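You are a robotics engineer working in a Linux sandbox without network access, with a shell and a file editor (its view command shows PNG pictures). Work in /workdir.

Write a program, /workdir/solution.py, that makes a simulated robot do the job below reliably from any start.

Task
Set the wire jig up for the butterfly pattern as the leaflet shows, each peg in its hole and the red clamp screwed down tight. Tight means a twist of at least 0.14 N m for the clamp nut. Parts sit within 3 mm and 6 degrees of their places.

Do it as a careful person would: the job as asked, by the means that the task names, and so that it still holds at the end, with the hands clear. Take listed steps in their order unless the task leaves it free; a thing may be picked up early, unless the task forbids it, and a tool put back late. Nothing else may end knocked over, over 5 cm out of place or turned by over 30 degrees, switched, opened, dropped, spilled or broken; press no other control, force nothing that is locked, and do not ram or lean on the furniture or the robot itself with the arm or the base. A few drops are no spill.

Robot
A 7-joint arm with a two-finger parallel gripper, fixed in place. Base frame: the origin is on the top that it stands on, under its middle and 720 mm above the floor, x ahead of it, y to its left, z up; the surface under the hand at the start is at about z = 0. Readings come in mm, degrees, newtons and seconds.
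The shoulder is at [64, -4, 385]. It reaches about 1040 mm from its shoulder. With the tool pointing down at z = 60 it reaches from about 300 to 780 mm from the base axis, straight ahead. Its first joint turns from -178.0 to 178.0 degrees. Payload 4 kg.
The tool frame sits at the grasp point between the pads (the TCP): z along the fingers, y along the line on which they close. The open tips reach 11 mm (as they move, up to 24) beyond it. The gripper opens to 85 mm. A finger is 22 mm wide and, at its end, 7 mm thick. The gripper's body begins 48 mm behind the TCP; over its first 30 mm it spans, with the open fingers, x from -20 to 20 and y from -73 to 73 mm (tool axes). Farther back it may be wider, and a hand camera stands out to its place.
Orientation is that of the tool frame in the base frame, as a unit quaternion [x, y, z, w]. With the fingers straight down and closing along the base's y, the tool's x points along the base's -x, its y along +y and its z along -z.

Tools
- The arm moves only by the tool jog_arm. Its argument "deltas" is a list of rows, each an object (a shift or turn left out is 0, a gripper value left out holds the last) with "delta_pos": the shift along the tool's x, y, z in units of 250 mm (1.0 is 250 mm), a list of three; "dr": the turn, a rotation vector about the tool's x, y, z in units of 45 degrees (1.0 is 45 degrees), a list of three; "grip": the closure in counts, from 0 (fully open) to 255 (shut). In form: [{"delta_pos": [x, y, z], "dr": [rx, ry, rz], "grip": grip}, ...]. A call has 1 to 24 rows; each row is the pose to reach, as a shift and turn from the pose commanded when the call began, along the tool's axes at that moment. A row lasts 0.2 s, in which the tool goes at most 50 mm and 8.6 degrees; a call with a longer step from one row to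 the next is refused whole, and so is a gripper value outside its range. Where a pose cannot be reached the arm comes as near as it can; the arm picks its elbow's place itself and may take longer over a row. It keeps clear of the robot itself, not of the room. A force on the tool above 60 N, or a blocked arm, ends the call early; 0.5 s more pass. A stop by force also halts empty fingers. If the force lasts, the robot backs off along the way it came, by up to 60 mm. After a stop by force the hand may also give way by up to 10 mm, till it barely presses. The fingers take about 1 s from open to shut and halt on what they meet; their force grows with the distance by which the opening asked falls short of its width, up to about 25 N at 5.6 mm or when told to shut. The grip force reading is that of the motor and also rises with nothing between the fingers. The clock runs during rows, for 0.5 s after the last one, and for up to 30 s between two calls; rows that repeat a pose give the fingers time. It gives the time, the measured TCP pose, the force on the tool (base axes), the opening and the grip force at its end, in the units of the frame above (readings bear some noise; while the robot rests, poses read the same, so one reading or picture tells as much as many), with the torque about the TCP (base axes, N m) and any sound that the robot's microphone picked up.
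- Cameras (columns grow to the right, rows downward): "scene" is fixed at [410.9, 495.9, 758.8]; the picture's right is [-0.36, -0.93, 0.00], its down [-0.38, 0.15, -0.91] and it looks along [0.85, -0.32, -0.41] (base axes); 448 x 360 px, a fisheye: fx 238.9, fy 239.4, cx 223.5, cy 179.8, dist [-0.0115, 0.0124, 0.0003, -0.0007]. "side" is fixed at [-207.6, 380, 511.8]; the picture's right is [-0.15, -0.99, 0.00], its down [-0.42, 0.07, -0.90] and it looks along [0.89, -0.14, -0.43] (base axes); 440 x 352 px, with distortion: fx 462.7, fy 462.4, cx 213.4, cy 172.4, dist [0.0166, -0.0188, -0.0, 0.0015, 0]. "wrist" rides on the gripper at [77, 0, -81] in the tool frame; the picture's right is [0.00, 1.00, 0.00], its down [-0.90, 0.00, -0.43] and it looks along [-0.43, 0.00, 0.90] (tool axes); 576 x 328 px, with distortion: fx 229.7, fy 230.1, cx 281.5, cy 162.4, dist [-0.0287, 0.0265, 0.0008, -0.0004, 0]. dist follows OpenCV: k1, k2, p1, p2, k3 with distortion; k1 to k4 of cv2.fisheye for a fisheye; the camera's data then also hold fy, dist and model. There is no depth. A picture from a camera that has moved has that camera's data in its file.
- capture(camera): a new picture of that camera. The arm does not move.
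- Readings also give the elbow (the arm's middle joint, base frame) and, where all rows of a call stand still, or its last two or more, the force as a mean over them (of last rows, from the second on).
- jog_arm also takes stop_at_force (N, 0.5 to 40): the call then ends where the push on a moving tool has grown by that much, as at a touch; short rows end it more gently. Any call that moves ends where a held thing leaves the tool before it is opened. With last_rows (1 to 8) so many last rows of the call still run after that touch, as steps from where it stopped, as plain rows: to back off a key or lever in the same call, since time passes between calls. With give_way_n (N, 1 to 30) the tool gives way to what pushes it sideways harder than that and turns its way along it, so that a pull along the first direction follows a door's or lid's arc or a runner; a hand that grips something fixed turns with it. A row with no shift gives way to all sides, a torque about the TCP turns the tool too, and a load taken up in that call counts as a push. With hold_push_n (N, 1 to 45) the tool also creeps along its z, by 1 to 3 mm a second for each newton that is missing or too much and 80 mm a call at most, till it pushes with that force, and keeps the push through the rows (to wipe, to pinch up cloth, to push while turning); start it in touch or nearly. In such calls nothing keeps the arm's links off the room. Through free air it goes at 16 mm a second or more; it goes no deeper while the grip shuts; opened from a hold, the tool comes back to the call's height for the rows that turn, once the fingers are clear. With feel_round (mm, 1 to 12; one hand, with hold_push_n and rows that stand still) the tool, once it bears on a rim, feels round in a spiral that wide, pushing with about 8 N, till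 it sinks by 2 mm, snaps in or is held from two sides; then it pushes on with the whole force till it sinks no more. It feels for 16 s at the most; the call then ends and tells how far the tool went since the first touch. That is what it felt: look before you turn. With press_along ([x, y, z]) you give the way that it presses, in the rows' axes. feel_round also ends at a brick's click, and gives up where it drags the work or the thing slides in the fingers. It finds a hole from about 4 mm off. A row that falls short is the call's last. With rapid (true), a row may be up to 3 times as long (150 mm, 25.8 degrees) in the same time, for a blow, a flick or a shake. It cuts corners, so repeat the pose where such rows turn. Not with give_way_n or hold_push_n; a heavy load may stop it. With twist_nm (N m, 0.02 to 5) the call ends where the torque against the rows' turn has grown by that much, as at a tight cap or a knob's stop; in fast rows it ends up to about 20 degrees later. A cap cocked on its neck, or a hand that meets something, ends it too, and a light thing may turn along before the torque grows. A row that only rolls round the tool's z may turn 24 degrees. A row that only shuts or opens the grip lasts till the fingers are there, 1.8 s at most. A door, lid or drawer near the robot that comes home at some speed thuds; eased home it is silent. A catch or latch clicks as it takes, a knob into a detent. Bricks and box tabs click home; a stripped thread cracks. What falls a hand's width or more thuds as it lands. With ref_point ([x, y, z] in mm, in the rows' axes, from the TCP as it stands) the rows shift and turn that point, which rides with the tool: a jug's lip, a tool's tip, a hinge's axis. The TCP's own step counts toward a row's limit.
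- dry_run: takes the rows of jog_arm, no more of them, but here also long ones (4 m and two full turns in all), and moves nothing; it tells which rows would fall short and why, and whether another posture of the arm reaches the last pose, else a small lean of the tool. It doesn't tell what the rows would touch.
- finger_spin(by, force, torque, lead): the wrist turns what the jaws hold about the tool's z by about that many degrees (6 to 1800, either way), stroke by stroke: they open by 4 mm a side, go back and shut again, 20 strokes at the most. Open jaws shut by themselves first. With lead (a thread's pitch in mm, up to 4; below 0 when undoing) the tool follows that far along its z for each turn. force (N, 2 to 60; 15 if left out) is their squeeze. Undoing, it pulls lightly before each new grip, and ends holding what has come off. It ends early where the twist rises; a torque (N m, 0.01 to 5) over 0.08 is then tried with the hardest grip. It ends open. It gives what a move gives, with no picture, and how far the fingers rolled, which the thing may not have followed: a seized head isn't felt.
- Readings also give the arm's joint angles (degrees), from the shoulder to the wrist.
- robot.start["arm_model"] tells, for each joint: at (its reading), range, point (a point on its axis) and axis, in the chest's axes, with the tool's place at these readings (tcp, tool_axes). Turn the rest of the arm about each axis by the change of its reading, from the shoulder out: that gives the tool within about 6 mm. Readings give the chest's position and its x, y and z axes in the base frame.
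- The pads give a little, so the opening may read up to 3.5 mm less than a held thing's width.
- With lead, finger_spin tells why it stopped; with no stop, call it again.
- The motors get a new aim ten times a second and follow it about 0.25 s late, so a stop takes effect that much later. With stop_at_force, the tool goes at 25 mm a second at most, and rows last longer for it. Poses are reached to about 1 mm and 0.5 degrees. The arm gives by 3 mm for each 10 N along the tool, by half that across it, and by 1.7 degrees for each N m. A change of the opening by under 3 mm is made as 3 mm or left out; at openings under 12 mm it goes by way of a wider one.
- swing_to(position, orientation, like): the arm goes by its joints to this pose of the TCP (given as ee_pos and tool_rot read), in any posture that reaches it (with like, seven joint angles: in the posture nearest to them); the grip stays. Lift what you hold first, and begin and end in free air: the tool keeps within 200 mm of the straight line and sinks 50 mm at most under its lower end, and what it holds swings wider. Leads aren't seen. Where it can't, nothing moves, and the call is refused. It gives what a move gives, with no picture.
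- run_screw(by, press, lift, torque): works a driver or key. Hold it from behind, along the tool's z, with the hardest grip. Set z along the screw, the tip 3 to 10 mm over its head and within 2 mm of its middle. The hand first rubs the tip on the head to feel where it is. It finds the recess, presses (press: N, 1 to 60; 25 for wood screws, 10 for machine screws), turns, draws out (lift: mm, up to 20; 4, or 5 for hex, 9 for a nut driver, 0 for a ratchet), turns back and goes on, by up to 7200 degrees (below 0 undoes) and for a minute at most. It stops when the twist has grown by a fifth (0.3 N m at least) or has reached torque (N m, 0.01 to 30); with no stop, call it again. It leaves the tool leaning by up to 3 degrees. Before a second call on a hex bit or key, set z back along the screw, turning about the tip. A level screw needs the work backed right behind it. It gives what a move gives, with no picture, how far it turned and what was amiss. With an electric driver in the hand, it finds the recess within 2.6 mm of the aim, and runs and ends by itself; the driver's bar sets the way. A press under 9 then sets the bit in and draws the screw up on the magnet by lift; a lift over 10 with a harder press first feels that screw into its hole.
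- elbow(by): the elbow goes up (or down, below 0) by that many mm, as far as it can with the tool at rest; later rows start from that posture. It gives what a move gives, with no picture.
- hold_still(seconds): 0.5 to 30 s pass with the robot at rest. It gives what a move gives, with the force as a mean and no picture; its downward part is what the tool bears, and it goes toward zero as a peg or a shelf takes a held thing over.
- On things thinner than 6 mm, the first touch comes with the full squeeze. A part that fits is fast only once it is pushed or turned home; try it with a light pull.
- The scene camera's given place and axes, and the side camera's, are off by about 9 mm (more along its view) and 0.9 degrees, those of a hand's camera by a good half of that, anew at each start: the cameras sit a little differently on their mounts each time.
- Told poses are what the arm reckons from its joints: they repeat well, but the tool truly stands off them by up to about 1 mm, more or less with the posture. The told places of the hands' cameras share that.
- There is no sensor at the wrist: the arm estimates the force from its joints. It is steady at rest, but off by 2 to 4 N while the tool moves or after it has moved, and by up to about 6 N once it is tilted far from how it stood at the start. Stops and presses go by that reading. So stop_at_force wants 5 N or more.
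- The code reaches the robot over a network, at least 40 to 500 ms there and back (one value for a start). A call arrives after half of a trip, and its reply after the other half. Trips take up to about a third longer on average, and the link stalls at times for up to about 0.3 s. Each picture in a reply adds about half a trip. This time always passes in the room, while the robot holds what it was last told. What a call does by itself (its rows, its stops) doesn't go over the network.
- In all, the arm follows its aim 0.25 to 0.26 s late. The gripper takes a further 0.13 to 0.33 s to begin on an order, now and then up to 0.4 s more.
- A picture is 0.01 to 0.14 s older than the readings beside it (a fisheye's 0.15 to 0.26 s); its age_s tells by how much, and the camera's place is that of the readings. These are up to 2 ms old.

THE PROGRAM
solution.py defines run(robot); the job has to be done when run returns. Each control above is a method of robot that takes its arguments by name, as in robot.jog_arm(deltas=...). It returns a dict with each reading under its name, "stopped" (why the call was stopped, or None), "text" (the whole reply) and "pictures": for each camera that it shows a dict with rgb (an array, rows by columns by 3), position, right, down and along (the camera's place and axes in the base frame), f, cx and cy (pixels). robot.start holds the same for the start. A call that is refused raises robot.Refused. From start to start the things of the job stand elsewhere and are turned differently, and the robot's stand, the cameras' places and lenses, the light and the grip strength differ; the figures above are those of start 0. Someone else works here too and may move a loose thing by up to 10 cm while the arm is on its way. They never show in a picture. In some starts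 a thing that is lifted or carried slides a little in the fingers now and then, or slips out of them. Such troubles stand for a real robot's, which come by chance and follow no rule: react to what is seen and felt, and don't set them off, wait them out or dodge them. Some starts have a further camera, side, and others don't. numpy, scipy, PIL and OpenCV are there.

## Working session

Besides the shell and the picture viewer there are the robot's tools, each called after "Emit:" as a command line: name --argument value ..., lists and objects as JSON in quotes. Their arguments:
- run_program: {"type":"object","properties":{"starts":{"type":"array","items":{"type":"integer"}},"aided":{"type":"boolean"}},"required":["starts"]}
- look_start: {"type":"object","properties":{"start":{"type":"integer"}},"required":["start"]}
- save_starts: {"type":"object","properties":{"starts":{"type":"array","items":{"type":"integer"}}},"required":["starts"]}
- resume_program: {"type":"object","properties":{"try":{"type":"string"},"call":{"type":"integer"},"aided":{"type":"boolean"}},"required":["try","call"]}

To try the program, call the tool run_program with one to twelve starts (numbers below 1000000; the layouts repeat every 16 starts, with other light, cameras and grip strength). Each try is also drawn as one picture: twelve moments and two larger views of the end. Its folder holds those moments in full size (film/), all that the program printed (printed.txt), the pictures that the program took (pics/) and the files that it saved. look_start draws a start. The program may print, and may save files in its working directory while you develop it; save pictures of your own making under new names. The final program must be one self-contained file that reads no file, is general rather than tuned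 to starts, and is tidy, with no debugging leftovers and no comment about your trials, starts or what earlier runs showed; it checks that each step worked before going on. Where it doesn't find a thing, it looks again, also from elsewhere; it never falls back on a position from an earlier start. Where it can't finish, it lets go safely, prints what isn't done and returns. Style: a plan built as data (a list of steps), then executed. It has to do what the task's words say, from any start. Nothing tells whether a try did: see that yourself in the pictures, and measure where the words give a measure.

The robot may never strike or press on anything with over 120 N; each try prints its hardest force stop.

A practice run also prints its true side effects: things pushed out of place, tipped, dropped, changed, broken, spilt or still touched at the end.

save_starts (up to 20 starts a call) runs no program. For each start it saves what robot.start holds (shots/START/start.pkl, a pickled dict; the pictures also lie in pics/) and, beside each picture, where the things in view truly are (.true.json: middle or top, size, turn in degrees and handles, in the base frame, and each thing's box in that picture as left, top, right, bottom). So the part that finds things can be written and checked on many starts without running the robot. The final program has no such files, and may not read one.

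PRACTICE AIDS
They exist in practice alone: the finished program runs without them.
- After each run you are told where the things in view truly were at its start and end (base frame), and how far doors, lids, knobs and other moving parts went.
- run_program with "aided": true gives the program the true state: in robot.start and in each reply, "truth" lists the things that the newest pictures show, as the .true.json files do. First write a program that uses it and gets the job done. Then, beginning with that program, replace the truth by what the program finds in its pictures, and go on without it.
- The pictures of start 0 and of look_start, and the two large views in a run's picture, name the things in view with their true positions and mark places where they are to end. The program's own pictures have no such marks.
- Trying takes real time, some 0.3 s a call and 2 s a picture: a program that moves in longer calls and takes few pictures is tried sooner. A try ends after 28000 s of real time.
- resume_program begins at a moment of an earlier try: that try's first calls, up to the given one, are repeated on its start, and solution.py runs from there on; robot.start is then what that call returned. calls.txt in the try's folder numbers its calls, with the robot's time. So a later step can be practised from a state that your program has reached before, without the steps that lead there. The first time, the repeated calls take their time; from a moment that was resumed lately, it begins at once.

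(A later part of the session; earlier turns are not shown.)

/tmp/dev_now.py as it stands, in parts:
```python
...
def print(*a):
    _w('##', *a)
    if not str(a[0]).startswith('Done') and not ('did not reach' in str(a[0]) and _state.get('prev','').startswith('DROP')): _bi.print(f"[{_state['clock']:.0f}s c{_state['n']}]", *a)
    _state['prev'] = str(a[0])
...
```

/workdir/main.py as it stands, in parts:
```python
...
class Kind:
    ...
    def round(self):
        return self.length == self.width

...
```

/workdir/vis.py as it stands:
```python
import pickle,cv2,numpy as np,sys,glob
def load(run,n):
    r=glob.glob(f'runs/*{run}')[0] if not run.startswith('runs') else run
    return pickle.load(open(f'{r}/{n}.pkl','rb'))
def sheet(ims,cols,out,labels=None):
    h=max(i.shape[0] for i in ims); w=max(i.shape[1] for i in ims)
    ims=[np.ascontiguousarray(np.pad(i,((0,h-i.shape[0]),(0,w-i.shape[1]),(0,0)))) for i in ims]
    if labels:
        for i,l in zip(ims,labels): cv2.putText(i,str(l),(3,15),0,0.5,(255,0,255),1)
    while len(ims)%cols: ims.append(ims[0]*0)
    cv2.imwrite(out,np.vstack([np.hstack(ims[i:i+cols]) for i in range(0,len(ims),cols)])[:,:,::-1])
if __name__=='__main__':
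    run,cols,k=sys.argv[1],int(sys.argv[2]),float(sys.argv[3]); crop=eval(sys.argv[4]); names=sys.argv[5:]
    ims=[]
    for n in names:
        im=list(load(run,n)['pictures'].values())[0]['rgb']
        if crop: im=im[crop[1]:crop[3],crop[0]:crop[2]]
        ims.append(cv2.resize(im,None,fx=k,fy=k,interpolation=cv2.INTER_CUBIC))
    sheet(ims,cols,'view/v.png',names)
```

Emit:
run_program --starts '[40,41,42,43,44,45,47,48,49,50]'

```text
start 40: the program ran to its end; ended at 838 s after 353 calls; force stops 0; side effects: none; picture: runs/027_start40/film.png
truly, at the start (base frame, mm): large peg middle [705.0, 140.0, 42.0], turned -180.0 degrees; large peg middle [305.0, 140.0, 42.0], turned -180.0 degrees; medium peg middle [763.0, 140.0, 42.0], turned -180.0 degrees; medium peg middle [363.0, 140.0, 42.0], turned -180.0 degrees; medium peg middle [705.0, 198.0, 42.0], turned -180.0 degrees; medium peg middle [305.0, 198.0, 42.0], turned -180.0 degrees; small peg middle [763.0, 198.0, 42.0], turned 180.0 degrees; small peg middle [363.0, 198.0, 42.0], turned 180.0 degrees; small peg middle [705.0, 256.0, 42.0], turned 180.0 degrees; small peg middle [305.0, 256.0, 42.0], turned 180.0 degrees; small peg middle [763.0, 256.0, 42.0], turned 180.0 degrees; small peg middle [363.0, 256.0, 42.0], turned 180.0 degrees; wire clamp middle [734.0, 68.0, 34.0], turned 180.0 degrees; clamp nut middle [334.0, 68.0, 34.0], turned 180.0 degrees; wire jig leaflet middle [534.0, -122.0, 133.0], turned 180.0 degrees; wire jig plate middle [534.0, 173.0, 43.0], turned 180.0 degrees
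truly, at the end (base frame, mm): large peg middle [594.0, 129.0, 44.0], turned -180.0 degrees; large peg middle [474.0, 129.0, 44.0], turned 165.0 degrees; medium peg middle [574.0, 209.0, 44.0], turned -179.0 degrees; medium peg middle [534.0, 149.0, 44.0], turned 165.0 degrees; medium peg middle [534.0, 189.0, 44.0], turned -179.0 degrees; medium peg middle [494.0, 209.0, 44.0], turned 165.0 degrees; small peg middle [574.0, 169.0, 44.0], turned -180.0 degrees; small peg middle [514.0, 109.0, 44.0], turned 165.0 degrees; small peg middle [554.0, 109.0, 44.0], turned -179.0 degrees; small peg middle [454.0, 169.0, 44.0], turned 165.0 degrees; small peg middle [614.0, 169.0, 44.0], turned -180.0 degrees; small peg middle [494.0, 169.0, 44.0], turned 150.0 degrees; wire clamp middle [534.0, 240.0, 45.0], turned -180.0 degrees; clamp nut middle [534.0, 240.0, 56.0], turned -180.0 degrees; wire jig plate middle [534.0, 173.0, 43.0], turned 180.0 degrees; wire jig project board middle [534.0, 153.0, 19.0], turned 180.0 degrees
Done: fit the large peg at (60, -30).
Done: fit the large peg at (-60, -30).
Done: fit the medium peg at (40, 50).
Done: fit the medium peg at (0, 30).
Done: fit the medium peg at (0, -10).
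Done: fit the medium peg at (-40, 50).
Done: fit the small peg at (80, 10).
Done: fit the small peg at (40, 10).
Done: fit the small peg at (20, -50).
Done: fit the small peg at (-20, -50).
Done: fit the small peg at (-40, 10).
Done: fit the small peg at (-80, 10).
Done: fit the clamp at (0, 81).
Done: fit the clamp nut at (0, 81).
Done: tighten the clamp nut at (0, 81).
The butterfly pattern is set up and the clamp is tight.

start 41: the program ran to its end; ended at 855 s after 366 calls; force stops 0; side effects: none; picture: runs/027_start41/film.png
truly, at the start (base frame, mm): large peg middle [705.0, 140.0, 42.0], turned -180.0 degrees; large peg middle [305.0, 140.0, 42.0], turned -180.0 degrees; medium peg middle [763.0, 140.0, 42.0], turned -180.0 degrees; medium peg middle [363.0, 140.0, 42.0], turned -180.0 degrees; medium peg middle [705.0, 198.0, 42.0], turned -180.0 degrees; medium peg middle [305.0, 198.0, 42.0], turned -180.0 degrees; small peg middle [763.0, 198.0, 42.0], turned 180.0 degrees; small peg middle [363.0, 198.0, 42.0], turned 180.0 degrees; small peg middle [705.0, 256.0, 42.0], turned 180.0 degrees; small peg middle [305.0, 256.0, 42.0], turned 180.0 degrees; small peg middle [763.0, 256.0, 42.0], turned 180.0 degrees; small peg middle [363.0, 256.0, 42.0], turned 180.0 degrees; wire clamp middle [734.0, 68.0, 34.0], turned 180.0 degrees; clamp nut middle [334.0, 68.0, 34.0], turned 180.0 degrees; wire jig plate middle [534.0, 173.0, 43.0], turned 180.0 degrees; wire jig project board middle [534.0, 153.0, 19.0], turned 180.0 degrees
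truly, at the end (base frame, mm): large peg middle [594.0, 130.0, 44.0], turned 180.0 degrees; large peg middle [474.0, 130.0, 44.0], turned 166.0 degrees; medium peg middle [575.0, 210.0, 44.0], turned -165.0 degrees; medium peg middle [534.0, 150.0, 44.0], turned 165.0 degrees; medium peg middle [534.0, 190.0, 44.0], turned -179.0 degrees; medium peg middle [494.0, 210.0, 44.0], turned 165.0 degrees; small peg middle [574.0, 170.0, 44.0], turned -180.0 degrees; small peg middle [494.0, 170.0, 44.0], turned 165.0 degrees; small peg middle [554.0, 110.0, 44.0], turned 180.0 degrees; small peg middle [454.0, 170.0, 44.0], turned 165.0 degrees; small peg middle [614.0, 170.0, 44.0], turned 180.0 degrees; small peg middle [515.0, 110.0, 44.0], turned 151.0 degrees; wire clamp middle [535.0, 241.0, 45.0], turned 180.0 degrees; clamp nut middle [534.0, 240.0, 56.0], turned -178.0 degrees; wire jig plate middle [534.0, 173.0, 43.0], turned -180.0 degrees; wire jig project board middle [534.0, 153.0, 19.0], turned 180.0 degrees
Done: fit the large peg at (60, -30).
Done: fit the large peg at (-60, -30).
Done: fit the medium peg at (40, 50).
Done: fit the medium peg at (0, 30).
Done: fit the medium peg at (0, -10).
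Done: fit the medium peg at (-40, 50).
Done: fit the small peg at (80, 10).
Done: fit the small peg at (40, 10).
Done: fit the small peg at (20, -50).
Done: fit the small peg at (-20, -50).
Done: fit the small peg at (-40, 10).
Done: fit the small peg at (-80, 10).
The clamp did not come up in the hand.
Done: fit the clamp at (0, 81).
Done: fit the clamp nut at (0, 81).
Done: tighten the clamp nut at (0, 81).
The butterfly pattern is set up and the clamp is tight.

start 42: the program ran to its end; ended at 752 s after 349 calls; force stops 0; side effects: none; picture: runs/027_start42/film.png
truly, at the start (base frame, mm): large peg middle [705.0, 140.0, 42.0], turned -180.0 degrees; large peg middle [305.0, 140.0, 42.0], turned -180.0 degrees; medium peg middle [763.0, 140.0, 42.0], turned -180.0 degrees; medium peg middle [363.0, 140.0, 42.0], turned -180.0 degrees; medium peg middle [705.0, 198.0, 42.0], turned -180.0 degrees; medium peg middle [305.0, 198.0, 42.0], turned -180.0 degrees; small peg middle [763.0, 198.0, 42.0], turned 180.0 degrees; small peg middle [363.0, 198.0, 42.0], turned 180.0 degrees; small peg middle [705.0, 256.0, 42.0], turned 180.0 degrees; small peg middle [305.0, 256.0, 42.0], turned 180.0 degrees; small peg middle [763.0, 256.0, 42.0], turned 180.0 degrees; small peg middle [363.0, 256.0, 42.0], turned 180.0 degrees; wire clamp middle [734.0, 68.0, 34.0], turned 180.0 degrees; clamp nut middle [334.0, 68.0, 34.0], turned 180.0 degrees; wire jig leaflet middle [534.0, -122.0, 133.0], turned -180.0 degrees; wire jig plate middle [534.0, 173.0, 43.0], turned 180.0 degrees
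truly, at the end (base frame, mm): large peg middle [594.0, 129.0, 44.0], turned -179.0 degrees; large peg middle [474.0, 129.0, 44.0], turned 165.0 degrees; medium peg middle [574.0, 209.0, 44.0], turned -180.0 degrees; medium peg middle [534.0, 149.0, 44.0], turned 165.0 degrees; medium peg middle [534.0, 189.0, 44.0], turned -180.0 degrees; medium peg middle [494.0, 209.0, 44.0], turned 165.0 degrees; small peg middle [574.0, 169.0, 44.0], turned -180.0 degrees; small peg middle [514.0, 109.0, 44.0], turned 165.0 degrees; small peg middle [554.0, 109.0, 44.0], turned -180.0 degrees; small peg middle [454.0, 169.0, 44.0], turned 165.0 degrees; small peg middle [614.0, 169.0, 44.0], turned -180.0 degrees; small peg middle [494.0, 169.0, 44.0], turned 150.0 degrees; wire clamp middle [535.0, 240.0, 45.0], turned -180.0 degrees; clamp nut middle [534.0, 240.0, 56.0], turned -177.0 degrees; wire jig plate middle [534.0, 173.0, 43.0], turned 180.0 degrees; wire jig project board middle [534.0, 153.0, 19.0], turned 180.0 degrees
Done: fit the large peg at (60, -30).
Done: fit the large peg at (-60, -30).
Done: fit the medium peg at (40, 50).
Done: fit the medium peg at (0, 30).
Done: fit the medium peg at (0, -10).
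Done: fit the medium peg at (-40, 50).
Done: fit the small peg at (80, 10).
Done: fit the small peg at (40, 10).
Done: fit the small peg at (20, -50).
Done: fit the small peg at (-20, -50).
Done: fit the small peg at (-40, 10).
Done: fit the small peg at (-80, 10).
Done: fit the clamp at (0, 81).
Done: fit the clamp nut at (0, 81).
Done: tighten the clamp nut at (0, 81).
The butterfly pattern is set up and the clamp is tight.

start 43: the program ran to its end; ended at 777 s after 340 calls; force stops 0; side effects: none; picture: runs/027_start43/film.png
truly, at the start (base frame, mm): large peg middle [705.0, 140.0, 42.0], turned -180.0 degrees; large peg middle [305.0, 140.0, 42.0], turned -180.0 degrees; medium peg middle [763.0, 140.0, 42.0], turned -180.0 degrees; medium peg middle [363.0, 140.0, 42.0], turned -180.0 degrees; medium peg middle [705.0, 198.0, 42.0], turned -180.0 degrees; medium peg middle [305.0, 198.0, 42.0], turned -180.0 degrees; small peg middle [763.0, 198.0, 42.0], turned 180.0 degrees; small peg middle [363.0, 198.0, 42.0], turned 180.0 degrees; small peg middle [705.0, 256.0, 42.0], turned 180.0 degrees; small peg middle [305.0, 256.0, 42.0], turned 180.0 degrees; small peg middle [763.0, 256.0, 42.0], turned 180.0 degrees; small peg middle [363.0, 256.0, 42.0], turned 180.0 degrees; wire clamp middle [734.0, 68.0, 34.0], turned 180.0 degrees; clamp nut middle [334.0, 68.0, 34.0], turned 180.0 degrees; wire jig plate middle [534.0, 173.0, 43.0], turned 180.0 degrees; wire jig project board middle [534.0, 153.0, 19.0], turned 180.0 degrees
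truly, at the end (base frame, mm): large peg middle [594.0, 129.0, 44.0], turned -176.0 degrees; large peg middle [474.0, 129.0, 44.0], turned 165.0 degrees; medium peg middle [574.0, 209.0, 44.0], turned 180.0 degrees; medium peg middle [534.0, 149.0, 44.0], turned 165.0 degrees; medium peg middle [534.0, 189.0, 44.0], turned -176.0 degrees; medium peg middle [494.0, 209.0, 44.0], turned 165.0 degrees; small peg middle [574.0, 169.0, 44.0], turned -180.0 degrees; small peg middle [494.0, 169.0, 44.0], turned 164.0 degrees; small peg middle [554.0, 109.0, 44.0], turned 180.0 degrees; small peg middle [454.0, 169.0, 44.0], turned 165.0 degrees; small peg middle [614.0, 169.0, 44.0], turned 180.0 degrees; small peg middle [514.0, 109.0, 44.0], turned 150.0 degrees; wire clamp middle [535.0, 240.0, 45.0], turned 180.0 degrees; clamp nut middle [534.0, 240.0, 56.0], turned -178.0 degrees; wire jig plate middle [534.0, 173.0, 43.0], turned 180.0 degrees; wire jig project board middle [534.0, 153.0, 19.0], turned 180.0 degrees
Done: fit the large peg at (60, -30).
Done: fit the large peg at (-60, -30).
Done: fit the medium peg at (40, 50).
Done: fit the medium peg at (0, 30).
Done: fit the medium peg at (0, -10).
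Done: fit the medium peg at (-40, 50).
Done: fit the small peg at (80, 10).
Done: fit the small peg at (40, 10).
Done: fit the small peg at (20, -50).
Done: fit the small peg at (-20, -50).
Done: fit the small peg at (-40, 10).
Done: fit the small peg at (-80, 10).
Done: fit the clamp at (0, 81).
Done: fit the clamp nut at (0, 81).
Done: tighten the clamp nut at (0, 81).
The butterfly pattern is set up and the clamp is tight.

start 44: the program ran to its end; ended at 851 s after 342 calls; force stops 0; side effects: none; picture: runs/027_start44/film.png
truly, at the start (base frame, mm): large peg middle [705.0, 140.0, 42.0], turned -180.0 degrees; large peg middle [305.0, 140.0, 42.0], turned -180.0 degrees; medium peg middle [763.0, 140.0, 42.0], turned -180.0 degrees; medium peg middle [363.0, 140.0, 42.0], turned -180.0 degrees; medium peg middle [705.0, 198.0, 42.0], turned -180.0 degrees; medium peg middle [305.0, 198.0, 42.0], turned -180.0 degrees; small peg middle [763.0, 198.0, 42.0], turned 180.0 degrees; small peg middle [363.0, 198.0, 42.0], turned 180.0 degrees; small peg middle [705.0, 256.0, 42.0], turned 180.0 degrees; small peg middle [305.0, 256.0, 42.0], turned 180.0 degrees; small peg middle [763.0, 256.0, 42.0], turned 180.0 degrees; small peg middle [363.0, 256.0, 42.0], turned 180.0 degrees; wire clamp middle [734.0, 68.0, 34.0], turned 180.0 degrees; clamp nut middle [334.0, 68.0, 34.0], turned 180.0 degrees; wire jig leaflet middle [534.0, -122.0, 133.0], turned -180.0 degrees; wire jig plate middle [534.0, 173.0, 43.0], turned 180.0 degrees
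truly, at the end (base frame, mm): large peg middle [594.0, 129.0, 44.0], turned -180.0 degrees; large peg middle [474.0, 129.0, 44.0], turned 165.0 degrees; medium peg middle [574.0, 209.0, 44.0], turned -179.0 degrees; medium peg middle [534.0, 149.0, 44.0], turned 166.0 degrees; medium peg middle [534.0, 189.0, 44.0], turned -179.0 degrees; medium peg middle [494.0, 209.0, 44.0], turned 165.0 degrees; small peg middle [574.0, 169.0, 44.0], turned -179.0 degrees; small peg middle [514.0, 109.0, 44.0], turned 165.0 degrees; small peg middle [554.0, 109.0, 44.0], turned -179.0 degrees; small peg middle [454.0, 168.0, 44.0], turned 165.0 degrees; small peg middle [614.0, 169.0, 44.0], turned -179.0 degrees; small peg middle [494.0, 168.0, 44.0], turned 151.0 degrees; wire clamp middle [534.0, 240.0, 45.0], turned -180.0 degrees; clamp nut middle [534.0, 240.0, 56.0], turned -176.0 degrees; wire jig plate middle [534.0, 173.0, 43.0], turned -180.0 degrees; wire jig project board middle [534.0, 153.0, 19.0], turned 180.0 degrees
Done: fit the large peg at (60, -30).
Done: fit the large peg at (-60, -30).
Done: fit the medium peg at (40, 50).
Done: fit the medium peg at (0, 30).
Done: fit the medium peg at (0, -10).
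Done: fit the medium peg at (-40, 50).
Done: fit the small peg at (80, 10).
Done: fit the small peg at (40, 10).
Done: fit the small peg at (20, -50).
Done: fit the small peg at (-20, -50).
Done: fit the small peg at (-40, 10).
Done: fit the small peg at (-80, 10).
Done: fit the clamp at (0, 81).
Done: fit the clamp nut at (0, 81).
Done: tighten the clamp nut at (0, 81).
The butterfly pattern is set up and the clamp is tight.

start 45: the program ran to its end; ended at 782 s after 348 calls; force stops 0; side effects: none; picture: runs/027_start45/film.png
truly, at the start (base frame, mm): large peg middle [705.0, 140.0, 42.0], turned -180.0 degrees; large peg middle [305.0, 140.0, 42.0], turned -180.0 degrees; medium peg middle [763.0, 140.0, 42.0], turned -180.0 degrees; medium peg middle [363.0, 140.0, 42.0], turned -180.0 degrees; medium peg middle [705.0, 198.0, 42.0], turned -180.0 degrees; medium peg middle [305.0, 198.0, 42.0], turned -180.0 degrees; small peg middle [763.0, 198.0, 42.0], turned 180.0 degrees; small peg middle [363.0, 198.0, 42.0], turned 180.0 degrees; small peg middle [705.0, 256.0, 42.0], turned 180.0 degrees; small peg middle [305.0, 256.0, 42.0], turned 180.0 degrees; small peg middle [763.0, 256.0, 42.0], turned 180.0 degrees; small peg middle [363.0, 256.0, 42.0], turned 180.0 degrees; wire clamp middle [734.0, 68.0, 34.0], turned 180.0 degrees; clamp nut middle [334.0, 68.0, 34.0], turned 180.0 degrees; wire jig plate middle [534.0, 173.0, 43.0], turned 180.0 degrees
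truly, at the end (base frame, mm): large peg middle [595.0, 129.0, 44.0], turned -180.0 degrees; large peg middle [474.0, 129.0, 44.0], turned 165.0 degrees; medium peg middle [575.0, 209.0, 44.0], turned 180.0 degrees; medium peg middle [534.0, 149.0, 44.0], turned 165.0 degrees; medium peg middle [534.0, 189.0, 44.0], turned 179.0 degrees; medium peg middle [495.0, 209.0, 44.0], turned 165.0 degrees; small peg middle [574.0, 169.0, 44.0], turned 180.0 degrees; small peg middle [514.0, 109.0, 44.0], turned 165.0 degrees; small peg middle [554.0, 109.0, 44.0], turned 180.0 degrees; small peg middle [454.0, 169.0, 44.0], turned 165.0 degrees; small peg middle [615.0, 169.0, 44.0], turned -177.0 degrees; small peg middle [494.0, 169.0, 44.0], turned 150.0 degrees; wire clamp middle [535.0, 240.0, 45.0], turned 180.0 degrees; clamp nut middle [534.0, 240.0, 56.0], turned -176.0 degrees; wire jig plate middle [534.0, 173.0, 43.0], turned 180.0 degrees; wire jig project board middle [534.0, 153.0, 19.0], turned 180.0 degrees
Done: fit the large peg at (60, -30).
Done: fit the large peg at (-60, -30).
Done: fit the medium peg at (40, 50).
Done: fit the medium peg at (0, 30).
Done: fit the medium peg at (0, -10).
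Done: fit the medium peg at (-40, 50).
Done: fit the small peg at (80, 10).
Done: fit the small peg at (40, 10).
Done: fit the small peg at (20, -50).
Done: fit the small peg at (-20, -50).
Done: fit the small peg at (-40, 10).
Done: fit the small peg at (-80, 10).
Done: fit the clamp at (0, 81).
Done: fit the clamp nut at (0, 81).
Done: tighten the clamp nut at (0, 81).
The butterfly pattern is set up and the clamp is tight.

start 47: the program ran to its end; ended at 838 s after 344 calls; force stops 0; side effects: none; picture: runs/027_start47/film.png
truly, at the start (base frame, mm): large peg middle [705.0, 140.0, 42.0], turned -180.0 degrees; large peg middle [305.0, 140.0, 42.0], turned -180.0 degrees; medium peg middle [763.0, 140.0, 42.0], turned -180.0 degrees; medium peg middle [363.0, 140.0, 42.0], turned -180.0 degrees; medium peg middle [705.0, 198.0, 42.0], turned -180.0 degrees; medium peg middle [305.0, 198.0, 42.0], turned -180.0 degrees; small peg middle [763.0, 198.0, 42.0], turned 180.0 degrees; small peg middle [363.0, 198.0, 42.0], turned 180.0 degrees; small peg middle [705.0, 256.0, 42.0], turned 180.0 degrees; small peg middle [305.0, 256.0, 42.0], turned 180.0 degrees; small peg middle [763.0, 256.0, 42.0], turned 180.0 degrees; small peg middle [363.0, 256.0, 42.0], turned 180.0 degrees; wire clamp middle [734.0, 68.0, 34.0], turned 180.0 degrees; clamp nut middle [334.0, 68.0, 34.0], turned 180.0 degrees; wire jig leaflet middle [534.0, -122.0, 133.0], turned 180.0 degrees; wire jig plate middle [534.0, 173.0, 43.0], turned 180.0 degrees
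truly, at the end (base frame, mm): large peg middle [594.0, 129.0, 44.0], turned 180.0 degrees; large peg middle [474.0, 129.0, 44.0], turned 165.0 degrees; medium peg middle [574.0, 209.0, 44.0], turned -180.0 degrees; medium peg middle [534.0, 149.0, 44.0], turned 165.0 degrees; medium peg middle [535.0, 189.0, 44.0], turned -180.0 degrees; medium peg middle [494.0, 209.0, 44.0], turned 165.0 degrees; small peg middle [615.0, 169.0, 44.0], turned 180.0 degrees; small peg middle [514.0, 109.0, 44.0], turned 165.0 degrees; small peg middle [554.0, 109.0, 44.0], turned -180.0 degrees; small peg middle [454.0, 169.0, 44.0], turned 165.0 degrees; small peg middle [575.0, 169.0, 44.0], turned -179.0 degrees; small peg middle [495.0, 169.0, 44.0], turned 151.0 degrees; wire clamp middle [534.0, 240.0, 45.0], turned -180.0 degrees; clamp nut middle [534.0, 240.0, 56.0], turned 180.0 degrees; wire jig plate middle [534.0, 173.0, 43.0], turned 180.0 degrees; wire jig project board middle [534.0, 153.0, 19.0], turned 180.0 degrees
Done: fit the large peg at (60, -30).
Done: fit the large peg at (-60, -30).
Done: fit the medium peg at (40, 50).
Done: fit the medium peg at (0, 30).
Done: fit the medium peg at (0, -10).
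Done: fit the medium peg at (-40, 50).
Done: fit the small peg at (80, 10).
Done: fit the small peg at (40, 10).
Done: fit the small peg at (20, -50).
Done: fit the small peg at (-20, -50).
Done: fit the small peg at (-40, 10).
Done: fit the small peg at (-80, 10).
Done: fit the clamp at (0, 81).
Done: fit the clamp nut at (0, 81).
Done: tighten the clamp nut at (0, 81).
The butterfly pattern is set up and the clamp is tight.

start 48: the program ran to its end; ended at 854 s after 343 calls; force stops 0; side effects: none; picture: runs/027_start48/film.png
truly, at the start (base frame, mm): large peg middle [705.0, 140.0, 42.0], turned -180.0 degrees; large peg middle [305.0, 140.0, 42.0], turned -180.0 degrees; medium peg middle [763.0, 140.0, 42.0], turned -180.0 degrees; medium peg middle [363.0, 140.0, 42.0], turned -180.0 degrees; medium peg middle [705.0, 198.0, 42.0], turned -180.0 degrees; medium peg middle [305.0, 198.0, 42.0], turned -180.0 degrees; small peg middle [763.0, 198.0, 42.0], turned 180.0 degrees; small peg middle [363.0, 198.0, 42.0], turned 180.0 degrees; small peg middle [705.0, 256.0, 42.0], turned 180.0 degrees; small peg middle [305.0, 256.0, 42.0], turned 180.0 degrees; small peg middle [763.0, 256.0, 42.0], turned 180.0 degrees; small peg middle [363.0, 256.0, 42.0], turned 180.0 degrees; wire clamp middle [734.0, 68.0, 34.0], turned 180.0 degrees; clamp nut middle [334.0, 68.0, 34.0], turned 180.0 degrees; wire jig leaflet middle [601.0, -117.0, 133.0], turned -179.0 degrees; wire jig plate middle [534.0, 173.0, 43.0], turned 180.0 degrees
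truly, at the end (base frame, mm): large peg middle [594.0, 129.0, 44.0], turned 180.0 degrees; large peg middle [474.0, 129.0, 44.0], turned 165.0 degrees; medium peg middle [574.0, 209.0, 44.0], turned 180.0 degrees; medium peg middle [534.0, 149.0, 44.0], turned 165.0 degrees; medium peg middle [534.0, 189.0, 44.0], turned -180.0 degrees; medium peg middle [494.0, 209.0, 44.0], turned 165.0 degrees; small peg middle [574.0, 169.0, 44.0], turned 180.0 degrees; small peg middle [514.0, 109.0, 44.0], turned 165.0 degrees; small peg middle [554.0, 109.0, 44.0], turned -180.0 degrees; small peg middle [454.0, 169.0, 44.0], turned 165.0 degrees; small peg middle [614.0, 169.0, 44.0], turned -180.0 degrees; small peg middle [494.0, 169.0, 44.0], turned 150.0 degrees; wire clamp middle [535.0, 240.0, 45.0], turned -180.0 degrees; clamp nut middle [534.0, 240.0, 56.0], turned 177.0 degrees; wire jig plate middle [534.0, 173.0, 43.0], turned 180.0 degrees; wire jig project board middle [534.0, 153.0, 19.0], turned 180.0 degrees
Done: fit the large peg at (60, -30).
Done: fit the large peg at (-60, -30).
Done: fit the medium peg at (40, 50).
Done: fit the medium peg at (0, 30).
Done: fit the medium peg at (0, -10).
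Done: fit the medium peg at (-40, 50).
Done: fit the small peg at (80, 10).
Done: fit the small peg at (40, 10).
Done: fit the small peg at (20, -50).
Done: fit the small peg at (-20, -50).
Done: fit the small peg at (-40, 10).
Done: fit the small peg at (-80, 10).
Done: fit the clamp at (0, 81).
Done: fit the clamp nut at (0, 81).
Done: tighten the clamp nut at (0, 81).
The butterfly pattern is set up and the clamp is tight.

start 49: the program ran to its end; ended at 810 s after 351 calls; force stops 0; side effects: none; picture: runs/027_start49/film.png
truly, at the start (base frame, mm): large peg middle [655.0, 140.0, 42.0], turned -180.0 degrees; large peg middle [255.0, 140.0, 42.0], turned -180.0 degrees; medium peg middle [713.0, 140.0, 42.0], turned -180.0 degrees; medium peg middle [313.0, 140.0, 42.0], turned -180.0 degrees; medium peg middle [655.0, 198.0, 42.0], turned -180.0 degrees; medium peg middle [255.0, 198.0, 42.0], turned -180.0 degrees; small peg middle [713.0, 198.0, 42.0], turned 180.0 degrees; small peg middle [313.0, 198.0, 42.0], turned 180.0 degrees; small peg middle [655.0, 256.0, 42.0], turned 180.0 degrees; small peg middle [255.0, 256.0, 42.0], turned 180.0 degrees; small peg middle [713.0, 256.0, 42.0], turned 180.0 degrees; small peg middle [313.0, 256.0, 42.0], turned 180.0 degrees; wire clamp middle [684.0, 68.0, 34.0], turned 180.0 degrees; clamp nut middle [284.0, 68.0, 34.0], turned 180.0 degrees; wire jig leaflet middle [495.0, -117.0, 133.0], turned 179.0 degrees; wire jig plate middle [484.0, 173.0, 43.0], turned 180.0 degrees
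truly, at the end (base frame, mm): large peg middle [544.0, 129.0, 44.0], turned 180.0 degrees; large peg middle [424.0, 129.0, 44.0], turned 165.0 degrees; medium peg middle [524.0, 209.0, 44.0], turned -165.0 degrees; medium peg middle [484.0, 149.0, 44.0], turned 165.0 degrees; medium peg middle [484.0, 189.0, 44.0], turned -165.0 degrees; medium peg middle [444.0, 209.0, 44.0], turned 164.0 degrees; small peg middle [524.0, 169.0, 44.0], turned 180.0 degrees; small peg middle [444.0, 169.0, 44.0], turned 164.0 degrees; small peg middle [504.0, 109.0, 44.0], turned 165.0 degrees; small peg middle [404.0, 169.0, 44.0], turned 150.0 degrees; small peg middle [564.0, 169.0, 44.0], turned 180.0 degrees; small peg middle [464.0, 109.0, 44.0], turned 150.0 degrees; wire clamp middle [484.0, 240.0, 45.0], turned 180.0 degrees; clamp nut middle [484.0, 240.0, 56.0], turned 178.0 degrees; wire jig plate middle [484.0, 173.0, 43.0], turned -180.0 degrees; wire jig project board middle [484.0, 153.0, 19.0], turned 180.0 degrees
Done: fit the large peg at (60, -30).
Done: fit the large peg at (-60, -30).
Done: fit the medium peg at (40, 50).
Done: fit the medium peg at (0, 30).
Done: fit the medium peg at (0, -10).
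Done: fit the medium peg at (-40, 50).
Done: fit the small peg at (80, 10).
Done: fit the small peg at (40, 10).
Done: fit the small peg at (20, -50).
Done: fit the small peg at (-20, -50).
Done: fit the small peg at (-40, 10).
Done: fit the small peg at (-80, 10).
Done: fit the clamp at (0, 81).
Done: fit the clamp nut at (0, 81).
Done: tighten the clamp nut at (0, 81).
The butterfly pattern is set up and the clamp is tight.

start 50: the program ran to its end; ended at 804 s after 348 calls; force stops 0; side effects: none; picture: runs/027_start50/film.png
truly, at the start (base frame, mm): large peg middle [655.0, 190.0, 42.0], turned -180.0 degrees; large peg middle [255.0, 190.0, 42.0], turned -180.0 degrees; medium peg middle [713.0, 190.0, 42.0], turned -180.0 degrees; medium peg middle [313.0, 190.0, 42.0], turned -180.0 degrees; medium peg middle [655.0, 248.0, 42.0], turned -180.0 degrees; medium peg middle [255.0, 248.0, 42.0], turned -180.0 degrees; small peg middle [713.0, 248.0, 42.0], turned 180.0 degrees; small peg middle [313.0, 248.0, 42.0], turned 180.0 degrees; small peg middle [655.0, 306.0, 42.0], turned 180.0 degrees; small peg middle [255.0, 306.0, 42.0], turned 180.0 degrees; small peg middle [713.0, 306.0, 42.0], turned 180.0 degrees; small peg middle [313.0, 306.0, 42.0], turned 180.0 degrees; wire clamp middle [684.0, 118.0, 34.0], turned 180.0 degrees; clamp nut middle [284.0, 118.0, 34.0], turned 180.0 degrees; wire jig plate middle [484.0, 223.0, 43.0], turned 180.0 degrees; wire jig project board middle [484.0, 203.0, 19.0], turned 180.0 degrees
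truly, at the end (base frame, mm): large peg middle [544.0, 179.0, 44.0], turned -180.0 degrees; large peg middle [424.0, 179.0, 44.0], turned 165.0 degrees; medium peg middle [524.0, 259.0, 44.0], turned -165.0 degrees; medium peg middle [484.0, 199.0, 44.0], turned 164.0 degrees; medium peg middle [484.0, 239.0, 44.0], turned 179.0 degrees; medium peg middle [444.0, 259.0, 44.0], turned 165.0 degrees; small peg middle [524.0, 219.0, 44.0], turned -165.0 degrees; small peg middle [444.0, 219.0, 44.0], turned 165.0 degrees; small peg middle [504.0, 159.0, 44.0], turned 165.0 degrees; small peg middle [404.0, 219.0, 44.0], turned 150.0 degrees; small peg middle [564.0, 219.0, 44.0], turned 180.0 degrees; small peg middle [464.0, 159.0, 44.0], turned 150.0 degrees; wire clamp middle [484.0, 291.0, 45.0], turned 180.0 degrees; clamp nut middle [484.0, 290.0, 56.0], turned 167.0 degrees; wire jig plate middle [484.0, 223.0, 43.0], turned 180.0 degrees; wire jig project board middle [484.0, 203.0, 19.0], turned 180.0 degrees
Done: fit the large peg at (60, -30).
Done: fit the large peg at (-60, -30).
Done: fit the medium peg at (40, 50).
Done: fit the medium peg at (0, 30).
Done: fit the medium peg at (0, -10).
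Done: fit the medium peg at (-40, 50).
Done: fit the small peg at (80, 10).
Done: fit the small peg at (40, 10).
Done: fit the small peg at (20, -50).
Done: fit the small peg at (-20, -50).
Done: fit the small peg at (-40, 10).
Done: fit the small peg at (-80, 10).
Done: fit the clamp at (0, 81).
Done: fit the clamp nut at (0, 81).
Done: tighten the clamp nut at (0, 81).
The butterfly pattern is set up and the clamp is tight.
```

```bash
cd /workdir && cmp solution.py main.py && cmp solution.py runs/027_start41/solution.py && echo "same program as tried"; ls runs | grep ^027; ls runs/027_start41; grep -c "" runs/027_start41/calls.txt; sed -n 255,300p runs/027_start41/calls.txt | cut -c1-170; ls runs/027_start41/pics | tail -40 | tr '\n' ' '
```

```text
same program as tried
027_start40
027_start41
027_start42
027_start43
027_start44
027_start45
027_start47
027_start48
027_start49
027_start50
calls.txt
film
film.png
pics
printed.txt
solution.py
366
255 472.9 s jog_arm
256 473.2 s capture
257 475.4 s jog_arm
258 477.5 s jog_arm
259 477.7 s capture
260 479.8 s jog_arm
261 481.7 s jog_arm
262 483.6 s jog_arm
263 484.9 s jog_arm
264 485.1 s capture
265 487.2 s jog_arm
266 489.1 s jog_arm
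267 489.3 s capture
268 495.8 s jog_arm
269 496.0 s capture
270 499.7 s jog_arm
271 501.3 s jog_arm
272 502.6 s jog_arm
273 503.9 s jog_arm
274 505.4 s jog_arm
275 506.3 s jog_arm
276 508.2 s jog_arm
277 509.9 s jog_arm
278 510.1 s capture
279 512.2 s jog_arm
280 514.1 s jog_arm
281 516.2 s jog_arm
282 517.5 s jog_arm
283 517.7 s capture
284 519.7 s jog_arm
285 521.7 s jog_arm
286 521.9 s capture
287 529.0 s jog_arm
288 529.3 s capture
289 533.0 s jog_arm
290 534.5 s jog_arm
291 535.6 s jog_arm
292 536.7 s jog_arm
293 541.2 s jog_arm
294 541.5 s capture
295 545.0 s jog_arm
296 546.3 s jog_arm
297 547.2 s jog_arm
298 549.2 s jog_arm
299 551.5 s jog_arm
300 551.7 s capture
317_wrist.json 317_wrist.png 322_wrist.json 322_wrist.png 325_wrist.json 325_wrist.png 327_wrist.json 327_wrist.png 334_wrist.json 334_wrist.png 340_wrist.json 340_wrist.png 343_wrist.json 343_wrist.png 346_wrist.json 346_wrist.png 352_wrist.json 352_wrist.png 355_wrist.json 355_wrist.png 357_wrist.json 357_wrist.png 363_wrist.json 363_wrist.png 370_wrist.json 370_wrist.png 373_wrist.json 373_wrist.png 376_wrist.json 376_wrist.png 397_wrist.json 397_wrist.png 400_wrist.json 400_wrist.png 403_wrist.json 403_wrist.png 408_wrist.json 408_wrist.png 411_wrist.json 411_wrist.png 
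```

View /workdir/runs/027_start41/film.png

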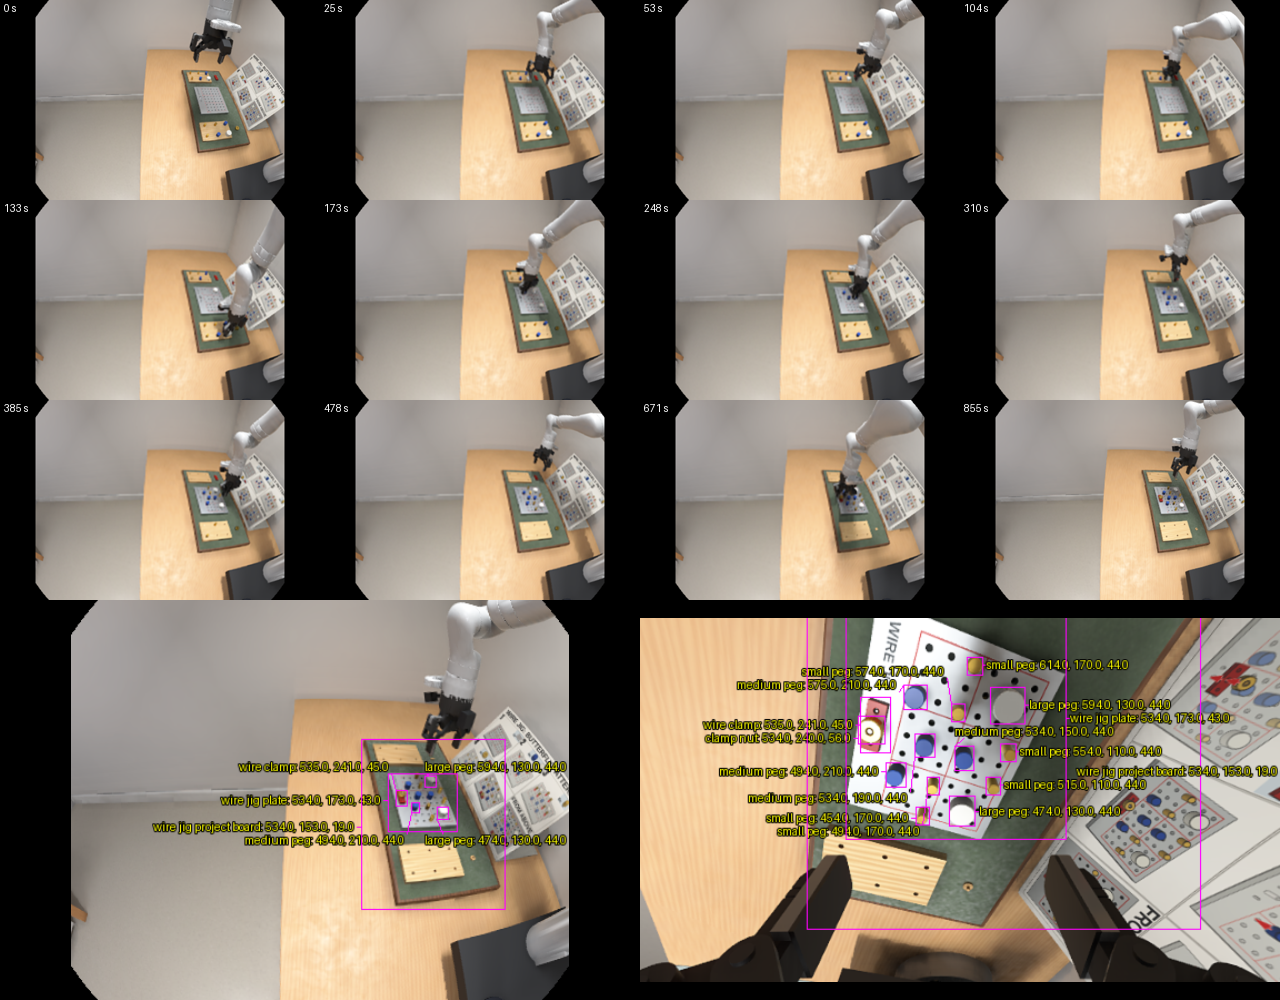

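```bash
cd /workdir && python3 - <<'E'
import glob,cv2,numpy as np,json
from vis import sheet
run='runs/027_start41'
caps=[int(l.split()[0]) for l in open(run+'/calls.txt') if 'capture' in l]
files=sorted(f for f in glob.glob(run+'/pics/*_wrist.png'))
print(len(caps),len(files),files[:3])
files=files[len(files)-len(caps):]
m=dict(zip(caps,files)); ims=[]; labels=[]
for c in (259,267,269,278,286,288):
    im=cv2.imread(m[c])[:,:,::-1]; ims.append(im); labels.append(f'call {c}')
    print(c,m[c],np.round(json.load(open(m[c][:-4]+'.json'))['position'],1))
sheet(ims,3,'view/v.png',labels)
E
```

```text
86 87 ['runs/027_start41/pics/000_wrist.png', 'runs/027_start41/pics/008_wrist.png', 'runs/027_start41/pics/011_wrist.png']
259 runs/027_start41/pics/297_wrist.png [763.7  -1.1 213.6]
267 runs/027_start41/pics/305_wrist.png [810.9  80.2 213.3]
269 runs/027_start41/pics/307_wrist.png [811.4  69.6 183.6]
278 runs/027_start41/pics/317_wrist.png [764.3  -0.9 221.3]
286 runs/027_start41/pics/325_wrist.png [810.5  79.7 220.7]
288 runs/027_start41/pics/327_wrist.png [808.6  44.2 182.8]
```

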